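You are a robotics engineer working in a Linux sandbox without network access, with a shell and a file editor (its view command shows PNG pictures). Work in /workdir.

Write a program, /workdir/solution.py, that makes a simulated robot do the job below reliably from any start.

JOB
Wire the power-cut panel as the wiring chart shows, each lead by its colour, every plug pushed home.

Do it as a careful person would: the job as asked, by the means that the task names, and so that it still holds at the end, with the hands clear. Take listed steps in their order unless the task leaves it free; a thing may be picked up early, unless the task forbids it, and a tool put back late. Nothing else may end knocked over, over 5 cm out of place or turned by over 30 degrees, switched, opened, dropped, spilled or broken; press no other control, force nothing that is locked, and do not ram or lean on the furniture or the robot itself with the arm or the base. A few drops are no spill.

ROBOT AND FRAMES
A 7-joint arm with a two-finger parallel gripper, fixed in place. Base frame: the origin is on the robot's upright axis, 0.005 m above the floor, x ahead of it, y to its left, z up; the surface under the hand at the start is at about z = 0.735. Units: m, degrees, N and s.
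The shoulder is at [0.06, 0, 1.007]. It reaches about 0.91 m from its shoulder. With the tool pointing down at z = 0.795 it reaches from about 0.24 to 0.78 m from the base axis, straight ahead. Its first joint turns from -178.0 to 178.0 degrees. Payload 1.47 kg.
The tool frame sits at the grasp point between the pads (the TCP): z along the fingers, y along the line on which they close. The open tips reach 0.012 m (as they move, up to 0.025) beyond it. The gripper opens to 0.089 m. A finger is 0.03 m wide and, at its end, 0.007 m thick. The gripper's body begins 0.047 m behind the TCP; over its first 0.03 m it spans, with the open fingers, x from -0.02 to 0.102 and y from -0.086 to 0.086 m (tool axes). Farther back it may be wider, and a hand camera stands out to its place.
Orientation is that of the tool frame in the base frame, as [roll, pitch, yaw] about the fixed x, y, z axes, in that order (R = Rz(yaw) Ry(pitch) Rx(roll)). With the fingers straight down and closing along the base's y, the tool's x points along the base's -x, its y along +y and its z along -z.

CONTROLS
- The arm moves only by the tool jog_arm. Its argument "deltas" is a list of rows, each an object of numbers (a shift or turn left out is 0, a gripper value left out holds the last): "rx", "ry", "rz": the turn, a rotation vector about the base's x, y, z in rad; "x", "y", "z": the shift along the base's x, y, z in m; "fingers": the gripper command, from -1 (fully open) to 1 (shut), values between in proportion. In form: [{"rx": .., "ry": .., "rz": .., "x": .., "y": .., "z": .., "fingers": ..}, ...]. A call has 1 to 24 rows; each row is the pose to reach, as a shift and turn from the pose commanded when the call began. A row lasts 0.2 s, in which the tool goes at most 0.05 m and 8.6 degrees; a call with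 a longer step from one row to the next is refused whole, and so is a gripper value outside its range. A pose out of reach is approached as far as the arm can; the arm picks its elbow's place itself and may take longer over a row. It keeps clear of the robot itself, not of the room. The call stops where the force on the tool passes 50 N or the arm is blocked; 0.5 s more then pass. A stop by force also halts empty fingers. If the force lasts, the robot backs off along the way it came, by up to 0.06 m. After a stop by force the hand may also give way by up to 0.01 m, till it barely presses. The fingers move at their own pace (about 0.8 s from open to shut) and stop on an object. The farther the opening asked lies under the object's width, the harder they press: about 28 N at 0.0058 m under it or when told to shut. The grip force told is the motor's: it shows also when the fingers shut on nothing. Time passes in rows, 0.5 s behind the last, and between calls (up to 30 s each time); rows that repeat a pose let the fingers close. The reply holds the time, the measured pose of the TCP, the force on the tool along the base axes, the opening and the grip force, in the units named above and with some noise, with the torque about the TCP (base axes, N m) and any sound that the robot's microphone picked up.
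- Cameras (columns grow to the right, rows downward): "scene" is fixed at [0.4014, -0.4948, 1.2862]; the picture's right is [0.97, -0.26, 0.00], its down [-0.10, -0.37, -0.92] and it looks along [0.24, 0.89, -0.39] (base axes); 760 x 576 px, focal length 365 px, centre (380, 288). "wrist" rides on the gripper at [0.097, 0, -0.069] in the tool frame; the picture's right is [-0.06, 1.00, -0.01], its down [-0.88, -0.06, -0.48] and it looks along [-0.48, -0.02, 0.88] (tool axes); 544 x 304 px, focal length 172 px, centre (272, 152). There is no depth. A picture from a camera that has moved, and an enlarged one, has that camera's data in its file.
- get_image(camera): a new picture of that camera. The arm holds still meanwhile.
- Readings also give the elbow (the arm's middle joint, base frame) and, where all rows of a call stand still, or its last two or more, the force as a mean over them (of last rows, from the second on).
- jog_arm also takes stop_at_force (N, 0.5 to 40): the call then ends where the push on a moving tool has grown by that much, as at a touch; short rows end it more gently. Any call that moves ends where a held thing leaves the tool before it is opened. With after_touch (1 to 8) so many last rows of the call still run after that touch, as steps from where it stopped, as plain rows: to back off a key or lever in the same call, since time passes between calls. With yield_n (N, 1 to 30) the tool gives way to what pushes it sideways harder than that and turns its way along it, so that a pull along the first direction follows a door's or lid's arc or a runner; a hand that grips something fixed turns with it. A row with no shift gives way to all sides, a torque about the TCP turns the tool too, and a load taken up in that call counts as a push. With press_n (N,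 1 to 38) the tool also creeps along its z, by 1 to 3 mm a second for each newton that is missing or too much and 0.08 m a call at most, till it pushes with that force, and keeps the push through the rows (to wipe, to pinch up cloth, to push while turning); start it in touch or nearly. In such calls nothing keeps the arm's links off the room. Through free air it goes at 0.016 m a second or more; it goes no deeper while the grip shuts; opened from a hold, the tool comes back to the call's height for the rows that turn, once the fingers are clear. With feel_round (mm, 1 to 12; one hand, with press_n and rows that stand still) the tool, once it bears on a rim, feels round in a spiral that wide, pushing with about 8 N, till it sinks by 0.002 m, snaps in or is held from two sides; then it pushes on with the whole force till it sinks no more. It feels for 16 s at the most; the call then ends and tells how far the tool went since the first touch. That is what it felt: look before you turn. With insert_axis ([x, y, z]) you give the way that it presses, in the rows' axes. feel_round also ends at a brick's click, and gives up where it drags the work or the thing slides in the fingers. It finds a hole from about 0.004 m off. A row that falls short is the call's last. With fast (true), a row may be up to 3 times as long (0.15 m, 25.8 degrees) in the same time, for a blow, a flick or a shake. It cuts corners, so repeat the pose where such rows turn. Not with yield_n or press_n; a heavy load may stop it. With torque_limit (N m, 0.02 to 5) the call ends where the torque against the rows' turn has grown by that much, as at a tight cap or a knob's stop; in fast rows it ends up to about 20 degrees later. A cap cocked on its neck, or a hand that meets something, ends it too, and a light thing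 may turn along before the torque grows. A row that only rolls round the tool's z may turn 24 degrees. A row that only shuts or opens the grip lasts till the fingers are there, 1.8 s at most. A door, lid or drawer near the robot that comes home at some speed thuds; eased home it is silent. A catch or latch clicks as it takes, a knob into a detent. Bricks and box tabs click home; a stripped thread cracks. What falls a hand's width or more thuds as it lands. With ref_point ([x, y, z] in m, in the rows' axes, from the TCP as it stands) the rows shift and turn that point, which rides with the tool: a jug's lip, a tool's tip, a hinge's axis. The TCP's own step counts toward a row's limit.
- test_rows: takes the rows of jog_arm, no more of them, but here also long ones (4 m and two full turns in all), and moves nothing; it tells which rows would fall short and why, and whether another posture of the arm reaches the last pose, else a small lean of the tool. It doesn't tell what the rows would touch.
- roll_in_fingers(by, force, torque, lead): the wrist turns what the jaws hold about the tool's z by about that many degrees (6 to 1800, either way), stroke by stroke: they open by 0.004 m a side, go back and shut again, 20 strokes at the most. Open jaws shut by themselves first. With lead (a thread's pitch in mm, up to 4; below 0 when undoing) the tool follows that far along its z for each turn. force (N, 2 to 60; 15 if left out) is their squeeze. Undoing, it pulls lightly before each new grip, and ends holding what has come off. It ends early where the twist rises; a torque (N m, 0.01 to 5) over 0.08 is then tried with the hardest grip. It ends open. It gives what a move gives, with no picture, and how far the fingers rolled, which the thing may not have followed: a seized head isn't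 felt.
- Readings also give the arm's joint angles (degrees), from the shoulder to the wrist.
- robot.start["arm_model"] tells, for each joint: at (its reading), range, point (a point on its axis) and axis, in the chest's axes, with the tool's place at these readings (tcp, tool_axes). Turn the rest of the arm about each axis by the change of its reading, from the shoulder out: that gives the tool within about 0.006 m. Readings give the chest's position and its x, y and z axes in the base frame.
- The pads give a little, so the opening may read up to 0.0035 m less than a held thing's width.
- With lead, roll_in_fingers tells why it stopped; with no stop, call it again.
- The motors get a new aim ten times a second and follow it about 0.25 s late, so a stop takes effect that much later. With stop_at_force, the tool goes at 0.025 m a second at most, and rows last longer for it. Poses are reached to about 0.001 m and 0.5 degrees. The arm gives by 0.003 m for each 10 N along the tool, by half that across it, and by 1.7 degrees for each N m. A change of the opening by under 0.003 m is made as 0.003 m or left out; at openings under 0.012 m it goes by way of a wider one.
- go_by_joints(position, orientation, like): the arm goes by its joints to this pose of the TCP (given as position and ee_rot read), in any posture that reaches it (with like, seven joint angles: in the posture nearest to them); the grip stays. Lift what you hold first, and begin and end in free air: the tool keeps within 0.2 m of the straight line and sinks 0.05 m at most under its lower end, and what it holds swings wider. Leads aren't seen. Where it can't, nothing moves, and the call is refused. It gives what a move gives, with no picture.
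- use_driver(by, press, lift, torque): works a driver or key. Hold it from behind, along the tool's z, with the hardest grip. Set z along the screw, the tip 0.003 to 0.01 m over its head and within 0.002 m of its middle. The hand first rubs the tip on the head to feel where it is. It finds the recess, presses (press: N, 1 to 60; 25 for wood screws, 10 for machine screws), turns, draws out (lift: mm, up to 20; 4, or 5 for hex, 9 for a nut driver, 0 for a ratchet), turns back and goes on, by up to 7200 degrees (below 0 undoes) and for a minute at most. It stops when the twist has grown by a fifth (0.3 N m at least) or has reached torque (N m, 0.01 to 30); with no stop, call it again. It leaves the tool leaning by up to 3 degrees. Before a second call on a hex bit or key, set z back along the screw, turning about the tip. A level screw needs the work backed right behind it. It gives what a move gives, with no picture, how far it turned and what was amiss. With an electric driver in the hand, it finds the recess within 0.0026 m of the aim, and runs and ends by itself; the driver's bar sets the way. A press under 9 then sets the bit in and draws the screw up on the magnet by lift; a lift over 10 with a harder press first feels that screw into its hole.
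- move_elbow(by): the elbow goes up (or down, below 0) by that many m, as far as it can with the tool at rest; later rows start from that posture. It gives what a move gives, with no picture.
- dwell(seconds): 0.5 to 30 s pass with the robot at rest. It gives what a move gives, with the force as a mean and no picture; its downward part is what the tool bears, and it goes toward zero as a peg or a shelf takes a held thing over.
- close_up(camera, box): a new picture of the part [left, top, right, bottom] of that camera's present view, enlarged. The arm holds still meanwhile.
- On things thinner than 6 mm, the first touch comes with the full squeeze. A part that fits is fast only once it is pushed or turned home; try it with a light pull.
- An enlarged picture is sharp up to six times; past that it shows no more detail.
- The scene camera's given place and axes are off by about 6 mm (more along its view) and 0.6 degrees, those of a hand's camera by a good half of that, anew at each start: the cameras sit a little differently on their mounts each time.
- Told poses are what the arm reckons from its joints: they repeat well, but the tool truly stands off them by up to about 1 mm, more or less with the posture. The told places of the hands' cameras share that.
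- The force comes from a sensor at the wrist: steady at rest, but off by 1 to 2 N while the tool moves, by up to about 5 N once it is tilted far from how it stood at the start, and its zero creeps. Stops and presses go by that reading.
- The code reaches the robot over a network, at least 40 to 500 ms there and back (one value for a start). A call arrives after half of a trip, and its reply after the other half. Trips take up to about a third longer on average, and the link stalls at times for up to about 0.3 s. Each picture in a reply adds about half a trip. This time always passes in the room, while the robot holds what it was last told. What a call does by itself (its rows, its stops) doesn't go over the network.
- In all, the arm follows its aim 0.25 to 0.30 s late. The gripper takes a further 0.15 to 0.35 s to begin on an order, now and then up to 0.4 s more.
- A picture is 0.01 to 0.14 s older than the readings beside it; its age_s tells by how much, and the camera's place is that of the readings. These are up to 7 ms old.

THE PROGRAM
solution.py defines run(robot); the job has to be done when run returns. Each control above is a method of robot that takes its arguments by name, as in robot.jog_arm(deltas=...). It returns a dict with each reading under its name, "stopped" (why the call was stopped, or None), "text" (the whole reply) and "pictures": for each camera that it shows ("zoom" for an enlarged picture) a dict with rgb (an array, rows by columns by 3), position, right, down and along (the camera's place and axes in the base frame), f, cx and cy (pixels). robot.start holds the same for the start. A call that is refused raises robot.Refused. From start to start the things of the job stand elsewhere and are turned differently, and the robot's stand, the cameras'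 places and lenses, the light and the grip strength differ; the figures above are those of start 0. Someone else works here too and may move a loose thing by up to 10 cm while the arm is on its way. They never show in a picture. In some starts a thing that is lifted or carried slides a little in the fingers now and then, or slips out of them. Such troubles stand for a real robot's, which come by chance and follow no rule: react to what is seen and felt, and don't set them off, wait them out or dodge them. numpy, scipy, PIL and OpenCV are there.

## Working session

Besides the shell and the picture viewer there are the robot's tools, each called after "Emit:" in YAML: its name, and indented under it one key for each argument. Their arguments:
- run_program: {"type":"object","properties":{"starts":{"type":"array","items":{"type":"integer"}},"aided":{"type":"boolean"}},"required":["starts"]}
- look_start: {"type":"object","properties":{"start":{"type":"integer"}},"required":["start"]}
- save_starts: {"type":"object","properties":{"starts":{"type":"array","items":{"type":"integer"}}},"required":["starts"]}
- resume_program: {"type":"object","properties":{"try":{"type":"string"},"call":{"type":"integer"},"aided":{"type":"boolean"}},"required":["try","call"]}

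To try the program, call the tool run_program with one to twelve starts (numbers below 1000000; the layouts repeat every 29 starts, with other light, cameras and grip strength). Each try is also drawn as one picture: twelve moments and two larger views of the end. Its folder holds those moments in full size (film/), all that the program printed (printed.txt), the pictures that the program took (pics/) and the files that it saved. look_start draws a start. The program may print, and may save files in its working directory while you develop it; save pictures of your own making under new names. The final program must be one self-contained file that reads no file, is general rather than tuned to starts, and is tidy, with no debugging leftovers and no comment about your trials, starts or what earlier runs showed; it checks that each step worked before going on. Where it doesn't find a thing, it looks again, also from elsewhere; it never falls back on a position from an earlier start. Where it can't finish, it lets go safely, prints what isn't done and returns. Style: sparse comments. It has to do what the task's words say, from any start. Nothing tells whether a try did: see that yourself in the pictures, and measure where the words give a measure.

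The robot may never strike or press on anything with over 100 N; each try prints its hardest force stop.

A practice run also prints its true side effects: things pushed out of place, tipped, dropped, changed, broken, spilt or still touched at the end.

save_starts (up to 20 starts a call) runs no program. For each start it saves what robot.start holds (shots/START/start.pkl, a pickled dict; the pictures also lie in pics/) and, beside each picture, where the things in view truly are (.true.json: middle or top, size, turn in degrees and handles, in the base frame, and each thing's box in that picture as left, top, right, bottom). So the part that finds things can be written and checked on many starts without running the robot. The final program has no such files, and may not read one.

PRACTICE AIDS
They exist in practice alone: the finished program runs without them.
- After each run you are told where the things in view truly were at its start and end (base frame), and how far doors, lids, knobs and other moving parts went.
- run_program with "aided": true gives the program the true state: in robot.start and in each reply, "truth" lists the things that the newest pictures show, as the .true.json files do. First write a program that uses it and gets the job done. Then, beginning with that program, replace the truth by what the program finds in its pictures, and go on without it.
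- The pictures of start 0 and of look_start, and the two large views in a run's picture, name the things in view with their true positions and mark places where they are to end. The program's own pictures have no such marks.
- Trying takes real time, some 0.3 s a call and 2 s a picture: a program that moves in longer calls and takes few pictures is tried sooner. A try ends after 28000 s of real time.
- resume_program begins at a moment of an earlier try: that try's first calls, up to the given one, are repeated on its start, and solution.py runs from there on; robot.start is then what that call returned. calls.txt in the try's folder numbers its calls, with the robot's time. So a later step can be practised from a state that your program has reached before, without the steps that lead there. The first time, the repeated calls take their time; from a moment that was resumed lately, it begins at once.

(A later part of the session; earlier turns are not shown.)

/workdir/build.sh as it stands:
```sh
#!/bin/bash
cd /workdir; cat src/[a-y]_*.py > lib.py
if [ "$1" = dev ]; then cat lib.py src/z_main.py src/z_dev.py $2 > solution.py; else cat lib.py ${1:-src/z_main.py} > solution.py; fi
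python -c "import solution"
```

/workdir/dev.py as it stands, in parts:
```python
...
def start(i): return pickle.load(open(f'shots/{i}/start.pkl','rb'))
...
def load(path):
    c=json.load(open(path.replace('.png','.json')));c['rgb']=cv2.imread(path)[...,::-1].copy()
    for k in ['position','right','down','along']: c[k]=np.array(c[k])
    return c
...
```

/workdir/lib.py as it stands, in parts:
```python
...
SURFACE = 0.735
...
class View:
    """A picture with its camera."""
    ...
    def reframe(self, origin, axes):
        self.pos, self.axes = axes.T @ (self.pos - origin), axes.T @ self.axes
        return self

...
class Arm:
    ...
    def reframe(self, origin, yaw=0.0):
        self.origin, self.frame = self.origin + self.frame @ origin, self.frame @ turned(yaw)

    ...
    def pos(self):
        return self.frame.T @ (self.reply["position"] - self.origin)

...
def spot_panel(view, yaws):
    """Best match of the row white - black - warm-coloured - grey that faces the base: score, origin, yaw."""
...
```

```bash
cd /workdir && cat src/f_job.py src/z_main.py
```

```text
# ---------------------------------------------------------------- the job

CARRY_HEIGHT = 0.085
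HOVER = 0.13
SEARCH = 2.2 * MM * np.array([(0, 0), (0, -1), (0, 1), (0, -2), (1, -0.5), (-1, -0.5), (0, 2)])


class Wiring:
    def __init__(self, arm, sockets):
        self.arm, self.sockets = arm, sockets
        self.filled, self.layout, self.topples = set(), None, 0
        self.attempts, self.misgrips = Counter(), Counter()
        self.tried = {socket: [] for socket in COLOUR}

    # ---- looking

    def survey(self, offset=0.0):
        arm, views = self.arm, []
        for x in (0.06 + offset, 0.29 + offset, 0.54 + offset, 0.70)[::1 if arm.pos[0] < 0.35 else -1]:
            arm.camera_to(np.array([x, -0.11, 0.39]), 90, 14)
            views.append(arm.look(np.array([x, -0.11, 0]), arm.zoom_for(0.57, 0.39)))
        self.layout = Layout(arm, self.sockets, self.filled, views)

    def look_closer(self, spot):
        arm = self.arm
        arm.camera_to(spot * [1, 1, 0] + 0.23 * Z, 90, 18)
        return TableMap([arm.look(spot, arm.zoom_for(0.28, 0.23))], spot - 0.08, spot + 0.08)

    def inspect(self, socket):
        """How far the socket's plug is from home; None if it isn't in the socket."""
        arm, place = self.arm, self.sockets[socket]
        arm.camera_to(place + [0, -0.04, 0.2], 90, 24)
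        return plug_gap(arm.look(place - BODY * Y, 4), socket, place)

    def touch_table(self):
        """Sets the frame's height by touch, and with it the camera's place along the hand."""
        arm, table = self.arm, self.layout.table
        room = ndimage.distance_transform_edt((table.others(None) < 0.3) & on_table(table.points, 0.01))
        spot = table.points.reshape(-1, 3)[(np.minimum(room, 28) - 10 * abs(table.points[..., 0] - 0.33)).argmax()]
        grip = grip_at(spot * [1, 1, 0], 90, 0, 0.013)
        arm.go_to(grip.pos + HOVER * Z, 90, 0)
        arm.move(grip.pos + 0.01 * Z, 90, 0, step=0.01, opening=grip.opening, stop_at_force=6)
        if arm.shift(-0.02 * Z, step=0.9 * MM, stop_at_force=2):
            raise GiveUp("the table is not where it was seen")
        offset = (arm.pos[2] - grip.pos[2] - 0.2 * MM) * Z
        arm.reframe(offset)
        arm.camera_error[:3] -= offset @ arm.camera.axes
        arm.shift(0.12 * Z)

    # ---- taking and letting go

    def descend(self, grip, leeway=3 * MM):
        """Feels its way down to a pose; tells whether the fingers stand there, or just above, bearing on nothing."""
        arm = self.arm
        arm.go_to(grip.pos + HOVER * Z, *grip[1:4])
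        if not arm.move(grip.pos + 0.045 * Z, *grip[1:4], step=0.01, settle=2, opening=grip.opening, stop_at_force=6):
            return False
        free = arm.force[2]
        arm.move(grip.pos, *grip[1:4], step=3 * MM, settle=2, stop_at_force=5)
        for _ in range(10):
            if arm.pos[2] > grip.pos[2] + leeway:
                break
            if arm.force[2] < free + 0.9:
                return True
            arm.shift(0.7 * MM * Z, settle=2)
        return False

    def take(self, grip, leeway=3 * MM):
        """Comes down into a grip and shuts the fingers; gives the width of what they hold, or 0."""
        if not self.descend(grip, leeway):
            return 0
        self.arm.fingers(0)
        return self.arm.opening if self.arm.opening > 1.5 * MM else 0

    def let_go(self):
        """Opens the fingers and rises; a cord that catches on them is given slack till it drops off."""
        arm = self.arm
        arm.fingers(RELEASE if arm.reply["grip_force"] > 5 else arm.opening)
        for turn in (0, 60, -60, 0):
            if (arm.shift(max(0.01, 0.1 - arm.pos[2]) * Z, step=0.01, stop_at_force=4)
                    and arm.shift(0.1 * Z, step=0.01, stop_at_force=4, opening=0.045)):
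                return
            pull = bearing(arm.force)
            arm.shift(min(0, 0.085 - arm.pos[2]) * Z, step=0.01)
            arm.shift(0.03 * heading(pull + turn), step=0.01, stop_at_force=4, opening=0.013)
        raise GiveUp("the hand is caught in a cord")

    def put_down(self, spot, yaw, lean):
        arm = self.arm
        grip = grip_at(spot + 3 * MM * Z, yaw, lean, arm.opening)
        if arm.move(np.r_[grip.pos[:2], arm.pos[2]], yaw, lean, step=0.01, stop_at_force=6):
            arm.move(grip.pos, yaw, lean, step=4 * MM, stop_at_force=4)

    # ---- one plug

    def wire(self, socket):
        """One try at putting a plug in its socket, or at laying it where that can be done."""
        layout, plug = self.layout, self.layout.loose[socket]
        close = self.look_closer(np.r_[np.clip(plug.pos[:2], *STRIP), 0])
        seen = [p for p in layout.loose_plugs(close, plug.colour) if np.linalg.norm(p.pos - plug.pos) < 0.025]
        if not seen:
            if not plug.score or self.attempts[socket]:
                self.lay_clear(socket)
            return
        plug = layout.loose[socket] = seen[0]._replace(score=0) if close.overlaid(seen[0]) else seen[0]
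        obstacles, crowded = layout.obstacles(socket), close.crowded(plug)
        height, roll = 4 * MM if crowded else 1.3 * MM, (0, 0, 15, -15)[self.misgrips[socket] % 4]
        free_grip = layout.plug_grip(plug, socket, np.vstack([obstacles, layout.arches()]), height, roll)
        grip = free_grip or layout.plug_grip(plug, socket, obstacles, height, roll)
        if grip is None:
            self.lay_clear(socket)
            return
        repeats = sum(np.linalg.norm(grip.pos - pos) < 8 * MM for pos in self.tried[socket])
        trouble = 1.5 * (free_grip is None) + 2 * repeats
        trouble += 4 * max(close.covered(plug), layout.pinned(socket)) if plug.score else 9
        if trouble > 0.5 and self.lay_clear(socket, trouble - 0.5 * max(0, self.attempts[socket] - 2)):
            return
        self.tried[socket].append(grip.pos)
        self.take_and_plug(socket, grip, crowded)

    def take_and_plug(self, socket, grip, crowded):
        arm, plug, kind = self.arm, self.layout.loose[socket], SOCKETS[socket][0]
        width, twist = self.take(grip), 0
        # A grip that is too wide has a cord in it, or holds the plug tilted, which a round tip doesn't mind.
        leeway = 2 * MM if kind is BARREL and not crowded else 1.2 * MM if self.misgrips[socket] else 0.75 * MM
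        if kind is not BARREL and width > kind.width + 0.5 * MM:
            tip = arm.pos + arm.axes @ arm.between_fingers(plug.pos + 7 * MM * Z + 0.02 * heading(grip.yaw))
            twist = plug_twist(arm.look(tip, 6), tip, arm.angles[0]) - grip.roll
        _, breadth, height = abs(turned(0, 0, twist)) @ [0, kind.width, kind.height]
        if kind.width - 0.7 * MM < width < breadth + leeway and abs(twist) < 32:
            self.plug_in(socket, arm.between_fingers(plug.pos + height / 2 * Z), grip.lean, -twist)
            return
        self.let_go()
        self.misgrips[socket] += width > 0
        if kind is not BARREL and kind.height - MM < width < kind.width:
            self.topple(socket)

    def lay_clear(self, socket, worth=np.inf):
        """Moves the plug, or its cord, to a better place if that costs no more than it is worth."""
        arm = self.arm
        cost, link, grip, there, _ = self.layout.best_clearing(socket, self.tried[socket])
        if cost >= worth:
            return False
        self.tried[socket].append(grip.pos)
        lift = lift_for(self.layout.path(socket)) * Z
        if self.take(self.centred(grip, COLOUR[socket]) if link else grip, 5 * MM):
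            if (arm.shift(0.02 * Z, step=0.01, stop_at_force=8)
                    and arm.move(0.7 * grip.pos + 0.3 * there.pos + lift, *grip[1:4], step=0.01, stop_at_force=6)):
                arm.move(there.pos + lift, *there[1:4], step=0.01, stop_at_force=6)
            arm.shift((there.pos[2] + 3 * MM - arm.pos[2]) * Z, step=4 * MM, stop_at_force=4)
        self.let_go()
        return True

    def centred(self, grip, colour):
        """A grip on a cord, shifted sideways to where a close look shows that."""
        close, across, left = self.look_closer(grip.pos), np.arange(-10, 11) * MM, heading(grip.yaw + 90)
        tips = grip.pos + FINGERTIP * hand_axes(*grip[1:4])[:, 2]
        cord = close.read(close.masks[colour], [*tips[:2], grip.yaw], np.arange(-15, 16) * MM, across)[0].mean(0)
        aside = across[(ndimage.gaussian_filter1d(cord, 2) - 10 * abs(across)).argmax()]
        aside += close.room_beside(colour, tips + aside * left, grip.yaw) or 0
        return grip._replace(pos=grip.pos + aside * left)

    def topple(self, socket):
        """Pushes a plug that lies on its side over by its upper edge; each try pushes the other way."""
        arm, plug, obstacles = self.arm, self.layout.loose[socket], self.layout.obstacles(socket)
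        self.topples += 1
        way = heading(plug.yaw + 90) * (-1) ** self.topples
        middle = plug.pos + (SOCKETS[socket][0].width - 3.5 * MM + FINGERTIP) * Z
        for turn, run_up in ((0, 0.024), (180, 0.024), (90, 0.032), (-90, 0.032)):
            start, end = (Grip(middle + (push - run_up) * way, 90 + wrap(plug.yaw + turn - 90), 0, 0, 0) for push in (0, 0.032))
            if all(in_reach(arm, pose) and hand_fits(pose, obstacles) for pose in (start, end)):
                if self.descend(start):
                    arm.shift(end.pos - start.pos, step=2 * MM, stop_at_force=6)
                arm.shift(0.15 * Z, step=0.01, stop_at_force=6)
                return

    def plug_in(self, socket, held, lean, roll):
        """Carries the plug, whose middle lies at held in the hand, to its socket and pushes it home."""
        arm, kind = self.arm, SOCKETS[socket][0]
        tip = held + (BODY / 2 + kind.tip) * Y @ hand_axes(90, lean)
        mouth = self.sockets[socket] - hand_axes(90, lean, roll) @ tip
        before = np.array([mouth[0], mouth[1] - 0.02, CARRY_HEIGHT])
        inward = np.array([arm.pos[0], max(arm.pos[1], -0.09), CARRY_HEIGHT])
        carried = (arm.shift(0.025 * Z, step=0.01, stop_at_force=8)
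                   and arm.move(inward, *arm.angles, step=0.02, stop_at_force=8)
                   and arm.move(arm.pos + (before - arm.pos) * [0.4, 0.2, 1], 90, lean, step=0.02, stop_at_force=8)
                   and arm.move(before, 90, lean, roll, step=0.02, stop_at_force=8))
        outcome = "missed" if carried else "caught"
        for aside, up in SEARCH:
            if outcome == "missed" and arm.opening > kind.width - MM:
                arm.move(mouth + [aside, -8 * MM, up], 90, lean, roll, step=0.01, settle=1)
                arm.move(mouth + [aside, -3 * MM, up], 90, lean, roll, settle=2)
                outcome = self.press(socket, tip, lean, 8 * MM)
        if outcome == "home":
            self.filled.add(socket)
        elif arm.opening > 5 * MM:
            if carried and arm.shift(-0.04 * Y, step=3 * MM):
                arm.move(before, 90, lean)
                self.put_down(np.array([before[0], -0.1, 0]), 90, lean)
            elif not carried:
                self.put_down(np.array([arm.pos[0], min(arm.pos[1], -0.08), 0]), *arm.angles[:2])
        self.let_go()
        if carried and outcome != "home":
            self.make_sure(socket, False)

    def press(self, socket, tip, lean, first_step):
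        """Pushes the held plug on, giving way sideways and in pitch. Ends unloaded: home, missed or stuck."""
        arm, kind = self.arm, SOCKETS[socket][0]
        free_force, free_torque = arm.force, arm.torque
        aim, aim_lean = arm.pos, arm.angles[1]
        step, turn, outcome = first_step * Y, np.zeros(3), "stuck"
        for _ in range(24):
            row = np.r_[step, np.radians(turn)]
            ran = arm.jog([row * part for part in (0.3, 0.6, 1, 1, 1)])
            aim, aim_lean = aim + step, aim_lean + turn[0]
            load, lever = arm.force - free_force, self.sockets[socket] - arm.pos
            depth = (arm.axes @ tip - lever)[1]
            couple = (arm.torque - free_torque - np.cross(lever, load))[0]
            if arm.heard("snap"):
                outcome = "home"
            elif -load[1] > 14 and depth < 1.8 * MM:
                outcome = "missed"
            if not ran:
                return outcome
            if outcome != "stuck" or -load[1] > 40 or depth > kind.tip + 4 * MM:
                break
            give = np.clip(20 * (couple - np.clip(couple, -0.05, 0.05)), -1.5, 1.5)
            lean += give
            # A rolled hand comes upright, so that the socket sets the plug square in the fingers.
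            rolled = abs(arm.angles[2]) > 2 and -load[1] > 7
            turn = np.array([lean - arm.angles[1], rolled * np.clip(-arm.angles[2], -6, 6), 0])
            step = (1 if rolled else 2.5) * MM * Y + 0.15 * MM * load * [1, 0, 1] - np.cross(np.radians(turn), lever)
        row = np.r_[arm.pos - aim, np.radians(arm.angles[1] - aim_lean), 0, 0]
        arm.jog([row * part for part in (0.25, 0.5, 0.75, 1, 1)])
        return outcome

    def make_sure(self, socket, snapped):
        """Looks at a socket, and presses its plug once more unless it snapped in and still sits flush."""
        arm, kind, gap = self.arm, SOCKETS[socket][0], self.inspect(socket)
        if snapped and (not arm.popped if gap is None else gap < 2.5 * MM):
            return True
        if gap is None:
            self.filled.discard(socket)
            return False
        self.filled.add(socket)
        plug = self.layout.seat(socket)._replace(width=kind.width)
        grip = self.layout.plug_grip(plug, socket, PANEL, self.sockets[socket][2] - kind.height / 2)
        if grip:
            if self.take(grip._replace(pos=grip.pos - (max(gap, 0) + 2 * MM) * Y)):
                self.press(socket, arm.between_fingers(self.sockets[socket] + (kind.tip - gap) * Y), grip.lean, 2.5 * MM)
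            elif arm.opening < 5 * MM:
                self.filled.discard(socket)
            self.let_go()
        return False

    def work(self):
        self.survey()
        self.touch_table()
        for _ in range(60):
            offset = 0.0
            if self.layout.loose:
                socket = min(self.layout.loose, key=lambda s: self.layout.cost(s) + 0.5 * max(0, self.attempts[s] - 2))
                grips = len(self.tried[socket])
                self.wire(socket)
                self.attempts[socket] += 1
                if len(self.tried[socket]) == grips:
                    offset = 0.04 * (-1) ** self.attempts[socket]
            if len(self.filled) == len(COLOUR) and all([self.make_sure(s, True) for s in SOCKETS if s in COLOUR]):
                return
            self.survey(offset)
        raise GiveUp("it took too many tries")


def run(robot):
    arm, job = Arm(robot), None
    try:
        job = Wiring(arm, locate_panel(arm))
        job.work()
        print("All leads are wired as the chart shows, and every plug is home.")
    except (GiveUp, robot.Refused) as reason:
        arm.fingers(0.025)
        left = [socket for socket in COLOUR if not job or socket not in job.filled]
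        print(f"Stopped, as {reason}. Not plugged in: {', '.join(left) or 'none, but one may not be home'}.")
    arm.shift(0.1 * Z, step=0.01, stop_at_force=4)
```

```bash
cd /workdir && head -20 runs/038_start72/log.txt | cut -c1-220; head -20 runs/038_start72/calls.txt | cut -c1-300; cat runs/038_start72/printed.txt | tail -5 | cut -c1-300
```

```text
      refused go_by_joints it found no way there; nothing moved
      ! row 8: the force on the tool passed its limit at 58 N (the readings are from af [-535 -408 309] [ 1.6 -0.4  1.9]
--- survey 0 call 47 whiL whiR:0.4 greL:2.3 bluR:1.0 yelL redL yelR:1.3 blaR:1.1 blaL:1.4 bluL:0.4 redR:1.1
  all red12(21,-99,187;0.68) red12(536,-138,22;0.82) black12(10,-16,166;0.74) black12(322,-39,-14;0.84) yellow15(29,-74,177;0.76) yellow15(334,-94,-3;0.75) blue15(-19,-188,205;0.82) blue15(551,-188,28;0.84) white17(451,-
      ! row 11: touch2 [367 -65 27] [-0.1  0.3 -0.1]
wire whiL white17(451,-100,184;0.92) 
  take [457 -100 28] [184 8 0] True dz 0.3 o 16.8 call 57
    loads [ 0.1 -0.   0. ] [ 0.1 -0.   0.1]
    push [-0.   2.1 -0.6] [ 0.4 -5.3  1.4] False [7.7 0.3] 17.2
    push [ 0.1  2.8 -0.5] [-0.3 -8.8  2.5] False [7.5 0.3] 17.2
    push [ 0.1  4.3 -0.5] [ -1.1 -12.7   4.7] False [7.8 0.5] 17.2
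    push [ 0.   4.6 -0.4] [ -0.6 -14.5   4. ] False [7.6 0.5] 17.2
    push [-0.   9.1 -0.4] [ -0.1 -12.6   2.7] True [7.9 0.2] 17.2
    push [-0.   9.2 -0.3] [ 0.8  0.2 -0.2] False [7.9 0.2] 17.2
  press home 15 N lean 7.9
--- survey 1 call 80 greL:1.9 whiR:0.5 bluR:1.1 yelL redL yelR:1.3 blaR:1.1 blaL:1.4 bluL:0.4 redR:1.1
  all red12(21,-99,187;0.70) red12(536,-138,23;0.82) black12(10,-17,166;0.73) black12(321,-39,-14;0.85) yellow15(29,-74,176;0.75) yellow15(333,-94,-4;0.78) blue15(-19,-188,205;0.81) blue15(551,-188,27;0.83) white12(658,-
wire greL green12(481,-33,152;0.79) 
  clear 1.0 link 6 to [589 -89 26] 158 plug [534 -64 0]
  take [538 -58 26] [158 0 0] True dz 0.1 o 3.2 call 88
1 7.1 s jog_arm
2 9.3 s jog_arm
3 9.4 s get_image
4 11.5 s go_by_joints
5 11.6 s get_image
6 17.0 s go_by_joints
7 17.0 s get_image
8 19.5 s go_by_joints
9 19.6 s get_image
10 23.5 s jog_arm
11 27.2 s go_by_joints
12 27.3 s close_up
13 29.3 s go_by_joints
14 29.4 s close_up
15 30.5 s go_by_joints
16 30.6 s close_up
17 32.5 s go_by_joints
18 32.5 s close_up
19 33.8 s go_by_joints
20 33.9 s close_up
All leads are wired as the chart shows, and every plug is home.
1 greL~ 2 3 yelL~ 4 5 6 blaR~ 7 blaL~ 8 9 10 11
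```

```bash
cd /workdir && cat src/b_panel.py
```

```text
# ---------------------------------------------------------------- the panel

ENOUGH_SOCKETS = 9


def spot_panel(view, yaws):
    """Best match of the row white - black - warm-coloured - grey that faces the base: score, origin, yaw."""
    cell = 0.005
    red, least, grey = view.rgb[..., 0], view.rgb[..., 1:].min(2), view.rgb.mean(2)
    warm = np.clip(((red - least) / (red + 25) - 0.15) / 0.25, 0, 1) * (red > view.rgb[..., 1])
    image = np.dstack([warm, np.log(grey + 15)]).astype(np.float32)
    columns, rows = np.arange(-0.9, 0.9, cell), np.arange(0.25, 1.05, cell)
    best = (-1.0, None, None)
    for yaw in yaws:
        points = lattice(0.06 * Z, heading(yaw), columns, heading(yaw + 90), rows)
        top = view.sample(points, image)
        seen = np.isfinite(top[..., 0]).astype(np.float32)
        top = np.dstack([np.nan_to_num(top), seen])

        def patch(x, y, length, depth):
            mean = cv2.blur(top, (int(length / cell) | 1, int(depth / cell) | 1), borderType=cv2.BORDER_CONSTANT)
            mean = np.roll(mean, (-round(y / cell), -round(x / cell)), (0, 1))
            return np.where(mean[..., 2:] > 0.5, mean[..., :2] / np.maximum(mean[..., 2:], 0.5), np.nan)

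        terminal, router = patch(0.025, 0.04, 0.10, 0.07), patch(0.195, 0.05, 0.17, 0.09)
        battery, phone = patch(0.42, 0.05, 0.22, 0.10), patch(0.62, 0.05, 0.11, 0.09)
        around = (patch(0.42, -0.04, 0.22, 0.05) + np.nan_to_num(patch(0.42, 0.135, 0.22, 0.05))) / 2
        colour = battery[..., 0] - (router[..., 0] + phone[..., 0] + around[..., 0]) / 2
        shade = np.clip(terminal[..., 1] - router[..., 1], 0, 1.5)
        score = np.nan_to_num(colour * shade)
        if score.max() > best[0]:
            best = (score.max(), points.reshape(-1, 3)[score.argmax()] * [1, 1, 0], yaw)
    return best


def edge_heading(view, middle, yaw):
    """The heading near yaw along which the panel's long edges run."""
    def sharpness(angle):
        return view.streaks(lattice(middle + 0.05 * Z, heading(angle), np.arange(-0.33, 0.33, 0.003),
                                    heading(angle + 90), np.arange(-0.05, 0.1, 0.001)))

    return max(yaw + np.arange(-14, 14, 0.25), key=sharpness)


def panel_guesses(arm):
    """Rough places of the panel, each confirmed from above; the hand looks round if the first fails."""
    def views():
        yield View(arm.robot.start["pictures"]["scene"]).reframe(arm.origin, arm.frame)
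        first = np.degrees(np.arctan2(*arm.robot.start["position"][1::-1]))
        for turn in (0, 40, 80, -40):
            arm.go_to(0.42 * heading(first + turn) + 0.33 * Z, first + turn, 15)
            yield arm.look()

    for view in views():
        score, origin, yaw = spot_panel(view, np.arange(-180, 180, 4.0))
        if score > 0.3:
            arm.go_to(origin + turned(yaw) @ [0.33, -0.12, 0.3], yaw + 90, 28)
            above = arm.look()
            _, origin, yaw = spot_panel(above, yaw + np.arange(-24, 24, 2.0))
            score, origin, yaw = spot_panel(above, [edge_heading(above, origin + 0.33 * heading(yaw), yaw)])
            if score > 0.5:
                yield origin, yaw


def scan_panel(arm):
    """Pictures of the print and the sockets, with the hand turned three ways."""
    views = []
    stations = np.linspace(0.03, 0.62, 6)
    arm.fingers(0.014)
    for yaw, lean, places in ((5, 22, stations), (90, 25, (0.46, 0.2)), (175, 3, stations)):
        for x in places:
            arm.camera_to(np.array([x, -0.13, 0.195]) + 0.055 * heading(yaw), yaw, lean)
            views.append(arm.look(np.array([x, 0.012, 0.045]), arm.zoom_for(0.34, 0.16)))
    return views


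def match_print(views):
    """Features on the devices' tops that two views share: the views' numbers and the rays in each."""
    cell, sift, found = 0.5 * MM, cv2.SIFT_create(contrastThreshold=0.02), []
    corner = np.array([-0.06, 0.075, 0.057])
    points = lattice(corner, X, np.arange(0, 0.78, cell), -Y, np.arange(0, 0.11, cell))
    for view in views:
        grey = view.sample(points).mean(2)
        inside = cv2.erode(np.isfinite(grey).astype(np.uint8), np.ones((15, 15)))
        keys, looks = sift.detectAndCompute(np.nan_to_num(grey).astype(np.uint8), inside)
        places = corner + (np.reshape([key.pt for key in keys], (-1, 2)) - 0.25) @ [X, -Y] * cell
        found.append((places, looks, (places - view.pos) @ view.axes))
    pairs, rays = [], []
    for i, (places, looks, ray) in enumerate(found):
        for j, (places2, looks2, ray2) in enumerate(found[:i]):
            if min(len(places), len(places2)) < 2:
                continue
            good = [m for m, second in cv2.BFMatcher().knnMatch(looks, looks2, 2)
                    if m.distance < 0.7 * second.distance
                    and np.linalg.norm(places[m.queryIdx] - places2[m.trainIdx]) < 0.04]
            for m in sorted(good, key=lambda m: m.distance)[:40] if len(good) > 11 else []:
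                pairs.append((i, j))
                rays.append((ray[m.queryIdx], ray2[m.trainIdx]))
    return np.array(pairs), np.array(rays)


def calibrate(views):
    """Finds how the camera truly sits on the hand and corrects the views. Gives that error and the print's points."""
    pairs, rays = match_print(views)
    if len(pairs) < 150:
        return None, None
    places, axes = np.array([v.pos for v in views]), np.array([v.axes for v in views])
    spread = np.r_[[4 * MM] * 3, [0.007] * 3, [0.25 * MM] * places.size]

    def meet(unknown):
        error = unknown * spread
        eyes = (places + axes @ error[:3] + error[6:].reshape(-1, 3))[pairs]
        lines = np.einsum("nkij,nkj->nki", (axes @ Rotation.from_rotvec(error[3:6]).as_matrix())[pairs], rays)
        normal, base = np.cross(lines[:, 0], lines[:, 1]), eyes[:, 1] - eyes[:, 0]
        size = np.linalg.norm(normal, axis=1)
        reach = (np.cross(base, lines[:, 1]) * normal).sum(1) / size ** 2
        return (base * normal).sum(1) / size, eyes[:, 0] + reach[:, None] * lines[:, 0]

    unknown = np.zeros(len(spread))
    for noise in (3 * MM, 0.8 * MM, 0.25 * MM):
        unknown = least_squares(lambda u: np.r_[np.arctan(meet(u)[0] / noise), u], unknown, max_nfev=40).x
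    error, (miss, points) = unknown * spread, meet(unknown)
    for view, sag in zip(views, error[6:].reshape(-1, 3)):
        view.correct(error[:6]).pos += sag
    apart = np.linalg.norm(places[pairs[:, 0]] - places[pairs[:, 1]], axis=1)
    return error[:6], points[(abs(miss) < 0.3 * MM) & (apart > 0.05)]


def rim_strength(face, kind, cell):
    """How much the face, a log-brightness picture, looks like a dark hole in a light rim on all four sides."""
    half = np.array(kind.rim) / 2
    x, z = np.meshgrid(*[np.arange(-n, n + 1) * cell for n in (half / cell).astype(int) + 5])
    if kind is BARREL:
        outside, upright = np.hypot(x, z) - half[0], abs(x) > abs(z)
    else:
        outside, upright = np.maximum(abs(x) - half[0], abs(z) - half[1]), abs(x) - half[0] > abs(z) - half[1]
    rim, hole = np.exp(-(outside / (0.45 * MM)) ** 2), np.exp(-((outside + 1.3 * MM) / (0.45 * MM)) ** 2)
    sides = [upright & (x < 0), upright & (x > 0), ~upright & (z < 0), ~upright & (z > 0)]
    steps = [cv2.filter2D(face, -1, rim * side / rim[side].sum() - hole * side / hole[side].sum()) for side in sides]
    return np.prod(np.maximum(steps, 0), 0) ** 0.25


def nearest_point(eyes, through):
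    """The point nearest to all these lines, and how far each passes from it."""
    lines = (through - eyes) / np.linalg.norm(through - eyes, axis=1)[:, None]
    across = np.eye(3) - lines[:, :, None] * lines[:, None]
    point = np.linalg.solve(across.sum(0), np.einsum("nij,nj->i", across, eyes))
    return point, np.linalg.norm(np.einsum("nij,nj->ni", across, point - eyes), axis=1)


def find_sockets(views, print_points, margin):
    """Triangulates the sockets that at least two views show, on a face that lies this margin before the print."""
    cell = 0.25 * MM
    top = np.median(print_points[abs(print_points[:, 0] - 0.42) > 0.15, 2])
    front = np.percentile(print_points[abs(print_points[:, 2] - top) < 2 * MM, 1], 5) - margin
    points = lattice(np.array([0, front, top - 0.0185]), X, np.arange(-0.06, 0.72, cell), Z, np.arange(-0.016, 0.016, cell))
    maps = {kind: [] for kind in (BARREL, LAN, USB)}
    for view in views:
        face = np.log(view.sample(points).mean(2) + 20)
        inside = cv2.erode(np.isfinite(face).astype(np.uint8), np.ones((49, 69)), borderValue=0)
        for kind in maps:
            maps[kind].append(inside * rim_strength(np.nan_to_num(face), kind, cell))
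    xs = points[0, :, 0]
    along = {kind: ndimage.gaussian_filter1d(np.max(maps[kind], axis=(0, 1)) ** 2, 3 * MM / cell) for kind in maps}
    fits = [(shift, scale) for shift in np.arange(-0.04, 0.04, MM) for scale in np.arange(0.93, 1.07, 0.004)]
    shift, scale = max(fits, key=lambda f: sum(np.interp(f[0] + f[1] * x, xs, along[kind]) ** 0.5
                                               for kind, x in SOCKETS.values()))
    sockets = {}
    for name, (kind, x) in SOCKETS.items():
        window = abs(xs - shift - scale * x) < 0.012
        peaks = np.array([m[:, window].max() for m in maps[kind]])
        spots = np.array([points[:, window].reshape(-1, 3)[m[:, window].argmax()] for m in maps[kind]])
        use = list(np.flatnonzero(peaks > max(0.03, 0.3 * peaks.max())))
        while len(use) > 1 and name not in sockets:
            point, miss = nearest_point(np.array([views[i].pos for i in use]), spots[use])
            if miss.max() < 0.7 * MM:
                sockets[name] = point
            use.pop(miss.argmax())
    return sockets


def fit_row(found):
    """The straight row through the sockets found, if most lie on it: its origin, its yaw, and all places from there."""
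    if len(found) < ENOUGH_SOCKETS:
        return None
    nominal = np.array([[1, SOCKETS[name][1]] for name in found])
    places = np.array(list(found.values()))
    line = least_squares(lambda u: (nominal @ u.reshape(2, 3) - places).ravel(),
                         np.linalg.lstsq(nominal, places, rcond=None)[0].ravel(), loss="cauchy", f_scale=0.3 * MM)
    origin, along = line.x.reshape(2, 3)
    yaw = np.degrees(np.arctan2(along[1], along[0]))
    sockets = {name: x * along @ turned(yaw) + SOCKET_HEIGHT * Z for name, (_, x) in SOCKETS.items()}
    offsets = {name: off for name, off in zip(found, -line.fun.reshape(-1, 3) @ turned(yaw))
               if np.linalg.norm(off * [0.5, 1, 1]) < MM}
    for name, off in offsets.items():
        sockets[name] += off[0] * X
    return (origin - SOCKET_HEIGHT * Z, yaw, sockets) if len(offsets) >= ENOUGH_SOCKETS else None


def locate_panel(arm):
    """Puts the arm in the panel's frame and gives the places of the sockets."""
    for origin, yaw in panel_guesses(arm):
        room = arm.origin, arm.frame
        arm.reframe(origin, yaw)
        views = scan_panel(arm)
        error, print_points = calibrate(views)
        for margin in () if error is None else (8, 14, 2, 20):
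            row = fit_row(find_sockets(views, print_points, margin * MM))
            if row:
                origin, yaw, sockets = row
                arm.camera_error = error
                arm.reframe(origin, yaw)
                return sockets
        arm.shift(0.15 * Z)
        arm.origin, arm.frame = room
    raise GiveUp("the panel was not found")
```

```bash
cd /workdir && cat src/z_dev.py
```

```text
# ======== development logging
import pickle
np.set_printoptions(precision=1, suppress=True, linewidth=200)
LOG = []; DATA = {'surveys': [], 'inspect': [], 'close': []}; BRIEF = []; MAPS = []; VIEWS = []; CALLS = [0]
def log(*a):
    with open('log.txt', 'a') as f: print(*a, file=f)
def S(s): return COLOUR[s][:3] + 'LR'[CHART[COLOUR[s]].index(s)]
def P(p): return '%s%d(%.0f,%.0f,%.0f;%.2f)' % (p.colour, p.width * 1000 + .5, p.pos[0] * 1e3, p.pos[1] * 1e3, p.yaw, p.score)
def I(v, k=1000): return '[' + ' '.join('%.0f' % (x * k) for x in v) + ']'
def px(p): return np.c_[(p[:, 0] + 0.12) * 1000, -p[:, 1] * 1000 - 1].round().astype(np.int32)
def tplugs(arm, truth, colour):
    out = []
    for t in truth or []:
        if t['name'] == colour + ' plug':
            y = t['yaw'] + 90 - np.degrees(np.arctan2(arm.frame[1, 0], arm.frame[0, 0]))
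            c = arm.frame.T @ (np.array(t['centre']) - arm.origin) + heading(y) * (0.048 - t['size'][2]) / 2
            out.append((c, round(wrap(y)), t['tilt'], round(1000 * np.ptp(t['foot_top_z']))))
    return out
def wrapm(cls, name, after, before=None):
    f = getattr(cls, name)
    def g(self, *a, **k):
        if before: before(self, *a, **k)
        r = f(self, *a, **k)
        if after: after(self, r, *a, **k)
        return r
    setattr(cls, name, g)
def plan(L):
    done = frozenset(); o = []
    while len(done) < len(L.loose):
        s = min((s for s in L.loose if s not in done), key=lambda s: L.cost(s, done)); c = L.cost(s, done) - L.remaining(done | {s}); done |= {s}
        o.append(S(s) + (':%.1f' % c if c > 0.25 else ''))
    return ' '.join(o)
def _survey(s, r, *a):
    n, L = len(MAPS), s.layout
    im = np.clip(np.exp(L.table.contrast) * 140, 0, 255).astype(np.uint8)[::-1, :, ::-1].copy()
    for p in L.paths.values():
        for q in px(p): cv2.circle(im, tuple(q.tolist()), 0, (255, 255, 0), -1)
    for p in L.loose.values():
        q = np.array([p.pos + turned(p.yaw) @ [a, b, 0] for a, b in ((-.016, -.011), (-.016, .011), (.016, .011), (.034, 0), (.016, -.011))])
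        cv2.polylines(im, [px(q)], True, (255, 0, 255) if p.score else (0, 255, 0), 1)
    cv2.putText(im, str(n), (4, 16), 0, 0.6, (0, 255, 255), 2)
    MAPS.append(im); flush()
    log('--- survey', n, 'call', CALLS[0], plan(L))
    log('  all', ' '.join(P(p) for p in L.loose.values()), {c: len(p) for c, p in L.paths.items()}, s.arm.reply['joint angles'])
    DATA['surveys'].append(dict(views=VIEWS[-4:], filled=set(s.filled), sockets=s.sockets, shoulder=s.arm.shoulder, call=CALLS[0]))
wrapm(Wiring, 'survey', _survey)
wrapm(Arm, 'look', lambda s, v, *a, **k: VIEWS.append(dict(v.__dict__, rgb=v.rgb.astype(np.uint8))))
def _table(s, r):
    DATA['frame'] = dict(origin=s.arm.origin.tolist(), frame=s.arm.frame.tolist(), error=s.arm.camera_error.tolist(), sockets={k: v.tolist() for k, v in s.sockets.items()})
wrapm(Wiring, 'touch_table', _table)
wrapm(Wiring, 'look_closer', lambda s, r, spot: DATA['close'].append((len(MAPS) - 1, spot, VIEWS[-1])))
def flush(): i = (len(MAPS) - 1) // 6; cv2.imwrite('maps%d.png' % i, np.vstack(MAPS[6 * i:]))
def _wire(s, r, so):
    flush()
    BRIEF.append((str(len(s.filled)) if so in s.filled else S(so)) + ''.join(MARK)); MARK.clear()
MARK = []
wrapm(Wiring, 'wire', _wire, lambda s, so: log('wire', S(so), P(s.layout.loose[so]), 'pinned %.1f' % s.layout.pinned(so) * bool(s.layout.pinned(so))))
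wrapm(TableMap, 'covered', lambda s, r, p: r and log('  covered'))
def _move(s, r, so, tried):
    link = r[1]; r = r[:1] + r[2:]
    if r[1]:
        cv2.polylines(MAPS[-1], [px(r[3][:12])], False, (255, 255, 255), 1); a, b = px(np.array([r[1].pos, r[2].pos])); cv2.arrowedLine(MAPS[-1], tuple(a.tolist()), tuple(b.tolist()), (0, 255, 0), 1)
        log('  clear %.1f link %d to' % (r[0], link), I(r[2].pos), '%.0f' % r[2].yaw, 'plug', I(r[3][0]))
    else: log('  clear: NONE')
wrapm(Layout, 'best_clearing', _move)
wrapm(Wiring, 'lay_clear', lambda s, r, so, w=0: MARK.append('~') if r else log('  not worth', w))
FORCES = []
wrapm(Wiring, 'take', lambda s, r, g, *a: (log('  take', I(g.pos), I(g[1:4], 1), r > 0, 'dz %.1f' % (s.arm.pos[2] * 1000 - g.pos[2] * 1000), 'o %.1f' % (s.arm.opening * 1000), 'call', CALLS[0]), log('    loads', *[f - FORCES[0] for f in FORCES[1:]]), r or MARK.append('t')))
wrapm(Arm, 'go_to', lambda *a: FORCES.clear())
wrapm(Arm, 'jog', lambda s, *a, **k: FORCES.append(s.force))
wrapm(TableMap, 'overlaid', lambda s, r, p: r and len(s.points) < 200 and log('  overlaid'))
wrapm(Wiring, 'topple', lambda s, r, *a: (log('  topple'), MARK.append('r')))
wrapm(Wiring, 'put_down', lambda s, r, *a: (log('  put_down'), MARK.append('p')))
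wrapm(Wiring, 'plug_in', None, lambda s, so, h, l, roll: roll and (log('  roll', roll), MARK.append('w')))
PEAK = [0]; MOUTH = [None]
def _press(s, r, *a): log('  press', r, '%.0f N' % PEAK[0], 'lean %.1f' % s.arm.angles[1]); PEAK[0] = 0; MOUTH[0] = None; r == 'home' or MARK.append(r[0])
def _held(s, so, tip, lean, first): MOUTH[0] = s.sockets[so], tip
wrapm(Wiring, 'press', _press, _held)
def _inspect(s, r, so):
    DATA['inspect'].append((so, s.sockets[so], VIEWS[-1])); log('  inspect', S(so), r and round(r * 1000, 1))
wrapm(Wiring, 'inspect', _inspect)
def _jog(s, r, *a, **k):
    heard = [l for l in s.reply['text'].split('\n') if l.startswith('heard') and 'snap' not in l]
    why = str(s.reply['stopped']).split(';')[0].replace('the force on the tool changed by as much as was asked', 'touch%s' % k.get('stop_at_force'))
    if not r or heard: log('      !', why[11:90], *heard, I(s.pos), s.force)
    if MOUTH[0] is not None: PEAK[0] = max(PEAK[0], -s.force[1]); log('    push', (s.pos + s.axes @ MOUTH[0][1] - MOUTH[0][0]) * 1000, s.force, s.heard('snap'), s.angles[1:], '%.1f' % (s.opening * 1e3))
    if 'left the tool' in why: MARK.append('D')
wrapm(Arm, 'jog', _jog)
wrapm(Arm, 'move', lambda s, r, pos, *a, **k: r or s.reply['stopped'] or log('      short', I(s.pos - pos), s.reply['joint angles']))
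class Counted:
    def __init__(self, robot): self.r, self.start, self.Refused = robot, robot.start, robot.Refused
    def __getattr__(self, name):
        def f(**k):
            CALLS[0] += 1
            try:
                r = getattr(self.r, name)(**k)
                q = r.get('joint angles') or [0] * 7
                if abs(q[2]) > 60 and not self.__dict__.get('odd'): log('      posture', name, CALLS[0], q)
                if q[3]: self.odd = abs(q[2]) > 60
                return r
            except self.Refused as e: log('      refused', name, str(e)[:200]); raise
        return f
_run = run
def run(robot):
    import traceback
    try: _run(Counted(robot))
    except Exception: log(traceback.format_exc()); print(traceback.format_exc()[-600:])
    pickle.dump(DATA, open('data.pkl', 'wb'))
    print(' '.join(BRIEF))
```

View /workdir/runs/038_start72/film.png

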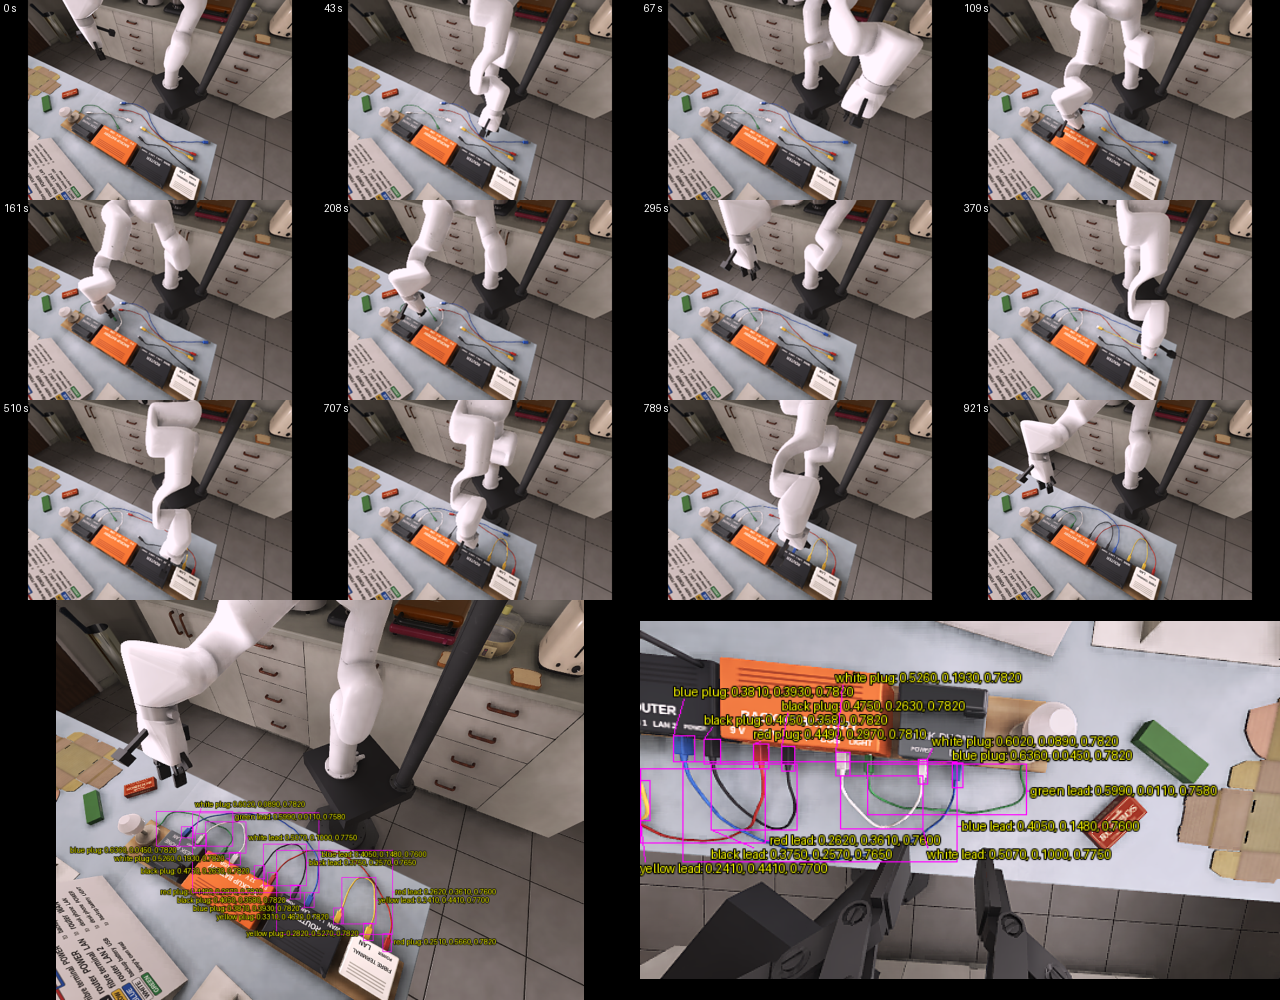

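```bash
cd /workdir && ls runs/038_start72/pics | head -12; ls runs/038_start72/film; ls shots | tr '\n' ' '; grep -l refused runs/*/log.txt
```

```text
000_scene.json
000_scene.png
000_wrist.json
000_wrist.png
005_wrist.json
005_wrist.png
007_wrist.json
007_wrist.png
010_wrist.json
010_wrist.png
012_wrist.json
012_wrist.png
00_0s.png
01_43s.png
02_67s.png
03_109s.png
04_161s.png
05_208s.png
06_295s.png
07_370s.png
08_510s.png
09_707s.png
10_789s.png
11_921s.png
0 1 10 11 12 13 14 15 16 17 18 19 2 20 21 22 23 24 25 26 27 28 3 4 5 6 7 8 9 runs/020_start12/log.txt
runs/020_start13/log.txt
runs/020_start14/log.txt
runs/020_start15/log.txt
runs/020_start17/log.txt
runs/021_start13/log.txt
runs/023_start22/log.txt
runs/023_start23/log.txt
runs/023_start26/log.txt
runs/030_start30/log.txt
runs/030_start32/log.txt
runs/030_start42/log.txt
runs/030_start48/log.txt
runs/030_start51/log.txt
runs/032_start35/log.txt
runs/032_start41/log.txt
runs/032_start43/log.txt
runs/032_start44/log.txt
runs/032_start59/log.txt
runs/033_start71/log.txt
runs/038_start55/log.txt
runs/038_start59/log.txt
runs/038_start61/log.txt
runs/038_start70/log.txt
runs/038_start72/log.txt
runs/038_start73/log.txt
runs/038_start80/log.txt
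```

Emit:
save_starts:
  starts: [72]

```text
shots/72: start.pkl, pics/000_scene.true.json, pics/000_wrist.true.json
```

```bash
cd /workdir && ./build.sh >/dev/null; ./build.sh dev; cat > t40.py <<'EOF'
import pickle, sys, json
from lib import *
for s in sys.argv[1:]:
    st = pickle.load(open(f'shots/{s}/start.pkl','rb'))
    v = View(st['pictures']['scene']).reframe(SURFACE*Z, np.eye(3))
    w = View(st['pictures']['wrist']).reframe(SURFACE*Z, np.eye(3))
    sc, o, y = spot_panel(v, np.arange(-180,180,4.0))
    sc2, o2, y2 = spot_panel(w, np.arange(-180,180,4.0))
    t = json.load(open(f'shots/{s}/pics/000_scene.true.json'))
    print(s, 'scene %.2f'%sc, o[:2].round(2), y, '| wrist %.2f'%sc2, o2[:2].round(2), y2, '| start', np.round(st['position'],2), '%.0f'%np.degrees(np.arctan2(*st['position'][1::-1])), 'cam', v.pos.round(2))
EOF
python t40.py 72 $(seq 0 28); for r in runs/038_start{55,59,61,70,73,80}; do grep -n -B1 -A1 refused $r/log.txt | cut -c1-140; done
```

```text
72 scene 1.11 [-0.7  -0.74] 164.0 | wrist 0.23 [ 0.94 -0.65] -92.0 | start [ 0.44 -0.14  1.05] -18 cam [0.4  0.5  0.72]
0 scene 0.65 [0.1  0.63] -28.0 | wrist 0.59 [0.13 0.71] -40.0 | start [0.31 0.41 1.  ] 53 cam [ 0.4  -0.49  0.55]
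1 scene 0.88 [0.41 0.43] -60.0 | wrist 0.90 [0.43 0.41] -60.0 | start [ 0.53 -0.07  1.04] -8 cam [0.22 0.5  0.72]
2 scene 0.84 [0.31 0.55] -60.0 | wrist 0.92 [0.3  0.54] -48.0 | start [0.33 0.3  1.02] 42 cam [ 0.05 -0.65  0.55]
3 scene 0.89 [0.42 0.48] -48.0 | wrist 1.00 [ 1.   -0.09] -88.0 | start [0.37 0.12 1.12] 17 cam [ 0.22 -0.5   0.56]
4 scene 0.89 [0.12 0.62] -32.0 | wrist 0.93 [ 1.2  -0.15] -132.0 | start [0.38 0.09 1.08] 13 cam [ 0.4  -0.65  0.71]
5 scene 0.93 [0.33 0.58] -52.0 | wrist 0.43 [0.36 0.54] -48.0 | start [ 0.43 -0.03  1.1 ] -4 cam [0.05 0.5  0.56]
6 scene 0.83 [0.37 0.55] -60.0 | wrist 0.55 [ 0.75 -0.15] -80.0 | start [ 0.45 -0.11  1.05] -14 cam [0.05 0.5  0.56]
7 scene 0.78 [0.12 0.66] -28.0 | wrist 0.67 [0.12 0.66] -36.0 | start [0.22 0.33 1.01] 57 cam [ 0.4  -0.64  0.55]
8 scene 0.68 [0.13 0.65] -40.0 | wrist 0.50 [ 1.05 -0.15] -76.0 | start [0.39 0.24 1.06] 32 cam [ 0.4  -0.64  0.55]
9 scene 0.82 [0.17 0.68] -32.0 | wrist 0.48 [0.18 0.7 ] -36.0 | start [0.1  0.46 1.04] 78 cam [ 0.4  -0.65  0.72]
10 scene 0.72 [0.19 0.58] -40.0 | wrist 0.90 [0.21 0.61] -32.0 | start [0.39 0.25 1.08] 33 cam [ 0.22 -0.49  0.56]
11 scene 1.08 [0.14 0.6 ] -32.0 | wrist 0.36 [0.86 0.39] -80.0 | start [ 0.44 -0.03  1.03] -4 cam [0.05 0.5  0.56]
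12 scene 0.68 [0.41 0.44] -60.0 | wrist 0.80 [0.41 0.46] -56.0 | start [0.44 0.07 1.07] 9 cam [ 0.05 -0.5   0.56]
13 scene 0.76 [0.4  0.42] -56.0 | wrist 0.84 [ 0.99 -0.16] -92.0 | start [ 0.46 -0.    1.02] -1 cam [ 0.22 -0.65  0.72]
14 scene 0.86 [0.28 0.59] -56.0 | wrist 0.63 [0.25 0.56] -52.0 | start [0.13 0.38 1.02] 70 cam [ 0.22 -0.65  0.72]
15 scene 0.81 [0.28 0.54] -52.0 | wrist 0.31 [ 1.21 -0.35] -144.0 | start [ 0.42 -0.08  1.03] -11 cam [ 0.05 -0.65  0.56]
16 scene 0.89 [0.34 0.51] -60.0 | wrist 1.06 [0.36 0.53] -60.0 | start [0.38 0.26 1.11] 34 cam [ 0.05 -0.5   0.71]
17 scene 0.83 [0.43 0.42] -60.0 | wrist 0.61 [0.4  0.39] -56.0 | start [ 0.37 -0.27  1.09] -36 cam [0.05 0.5  0.55]
18 scene 0.78 [0.31 0.55] -56.0 | wrist 0.80 [ 1.13 -0.52] -152.0 | start [ 0.42 -0.2   1.01] -25 cam [0.05 0.5  0.55]
19 scene 0.86 [0.31 0.53] -56.0 | wrist 0.91 [0.32 0.53] -44.0 | start [0.18 0.39 1.1 ] 66 cam [ 0.05 -0.64  0.56]
20 scene 0.74 [0.36 0.56] -48.0 | wrist 0.21 [ 1.24 -0.46] -152.0 | start [ 0.42 -0.08  1.05] -11 cam [ 0.22 -0.65  0.57]
21 scene 0.66 [0.4  0.53] -56.0 | wrist 0.83 [0.37 0.53] -52.0 | start [0.39 0.   1.09] 1 cam [ 0.4  -0.5   0.55]
22 scene 0.94 [0.24 0.58] -48.0 | wrist 0.22 [0.65 0.37] -84.0 | start [ 0.38 -0.02  1.12] -4 cam [ 0.4  -0.65  0.72]
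23 scene 0.90 [0.31 0.49] -52.0 | wrist 0.20 [ 0.85 -0.01] -80.0 | start [0.49 0.06 1.01] 7 cam [ 0.22 -0.64  0.71]
24 scene 0.79 [0.35 0.54] -48.0 | wrist 0.89 [0.37 0.57] -52.0 | start [0.4  0.22 1.04] 29 cam [ 0.22 -0.5   0.55]
25 scene 0.87 [0.2 0.6] -32.0 | wrist 0.89 [0.21 0.6 ] -36.0 | start [0.15 0.4  1.11] 69 cam [ 0.4  -0.64  0.55]
26 scene 0.92 [0.17 0.57] -36.0 | wrist 0.17 [ 0.95 -0.26] -100.0 | start [ 0.41 -0.08  1.05] -10 cam [0.4  0.5  0.72]
27 scene 0.82 [0.41 0.55] -60.0 | wrist 0.96 [0.39 0.57] -60.0 | start [0.39 0.25 1.04] 32 cam [ 0.22 -0.65  0.56]
28 scene 0.94 [0.33 0.58] -52.0 | wrist 1.07 [0.32 0.58] -52.0 | start [0.3  0.36 1.08] 51 cam [ 0.4  -0.64  0.55]
86-wire bluL blue15(242,-179,223;0.82) 
87:      refused go_by_joints it found no way there; nothing moved
88-  take [247 -175 31] [223 8 0] True dz 0.3 o 15.2 call 263
80-wire bluL blue15(154,-154,182;0.75) 
81:      refused go_by_joints it found no way there; nothing moved
82-  take [159 -154 28] [185 8 0] True dz 0.1 o 15.2 call 244
--
127-wire redL red12(100,-134,181;0.55) 
128:      refused go_by_joints it found no way there; nothing moved
129-  overlaid
106-wire whiR white12(811,-52,9;0.87) 
107:      refused go_by_joints it found no way there; nothing moved
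108-      short [-25 -3 5] [-15.3, 72.2, -27.3, 20.5, 42.1, 81.1, -62.7]
171-wire bluL blue15(92,-167,165;0.83) 
172:      refused go_by_joints it found no way there; nothing moved
173-  take [97 -168 31] [165 8 0] True dz 0.3 o 15.2 call 501
67-  clear 2.1 link 17 to [236 -157 26] 130 plug [86 -106 0]
68:      refused go_by_joints it found no way there; nothing moved
69-  take [207 -175 26] [130 0 0] True dz -0.0 o 3.1 call 198
115-wire whiL white17(433,-167,176;0.86) 
116:      refused go_by_joints it found no way there; nothing moved
117-  take [439 -168 31] [176 8 0] True dz 0.8 o 16.8 call 329
```

View /workdir/runs/038_start72/pics/000_scene.png

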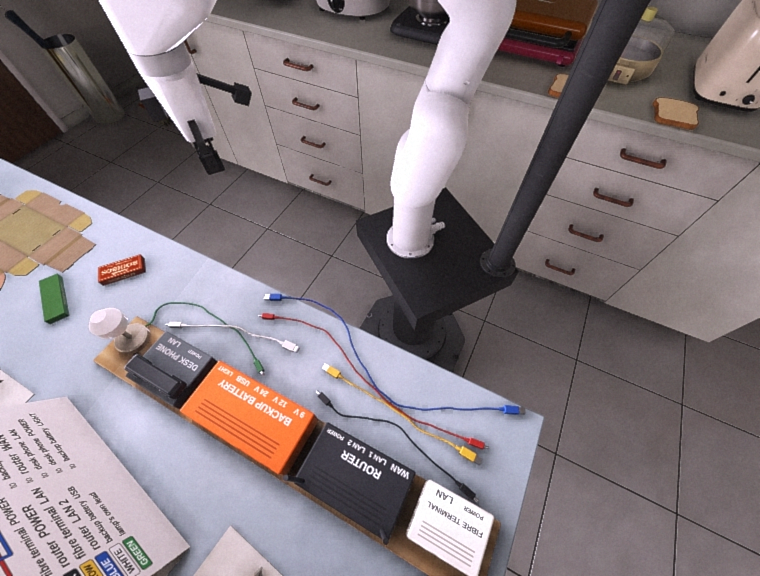

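Emit:
save_starts:
  starts: [200,201,202,203,204,205,206,207,208,209,210,211,212,213,214,215,216,217,218,219]

```text
shots/200: start.pkl, pics/000_scene.true.json, pics/000_wrist.true.json
shots/201: start.pkl, pics/000_scene.true.json, pics/000_wrist.true.json
shots/202: start.pkl, pics/000_scene.true.json, pics/000_wrist.true.json
shots/203: start.pkl, pics/000_scene.true.json, pics/000_wrist.true.json
shots/204: start.pkl, pics/000_scene.true.json, pics/000_wrist.true.json
shots/205: start.pkl, pics/000_scene.true.json, pics/000_wrist.true.json
shots/206: start.pkl, pics/000_scene.true.json, pics/000_wrist.true.json
shots/207: start.pkl, pics/000_scene.true.json, pics/000_wrist.true.json
shots/208: start.pkl, pics/000_scene.true.json, pics/000_wrist.true.json
shots/209: start.pkl, pics/000_scene.true.json, pics/000_wrist.true.json
shots/210: start.pkl, pics/000_scene.true.json, pics/000_wrist.true.json
shots/211: start.pkl, pics/000_scene.true.json, pics/000_wrist.true.json
shots/212: start.pkl, pics/000_scene.true.json, pics/000_wrist.true.json
shots/213: start.pkl, pics/000_scene.true.json, pics/000_wrist.true.json
shots/214: start.pkl, pics/000_scene.true.json, pics/000_wrist.true.json
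shots/215: start.pkl, pics/000_scene.true.json, pics/000_wrist.true.json
shots/216: start.pkl, pics/000_scene.true.json, pics/000_wrist.true.json
shots/217: start.pkl, pics/000_scene.true.json, pics/000_wrist.true.json
shots/218: start.pkl, pics/000_scene.true.json, pics/000_wrist.true.json
shots/219: start.pkl, pics/000_scene.true.json, pics/000_wrist.true.json
```

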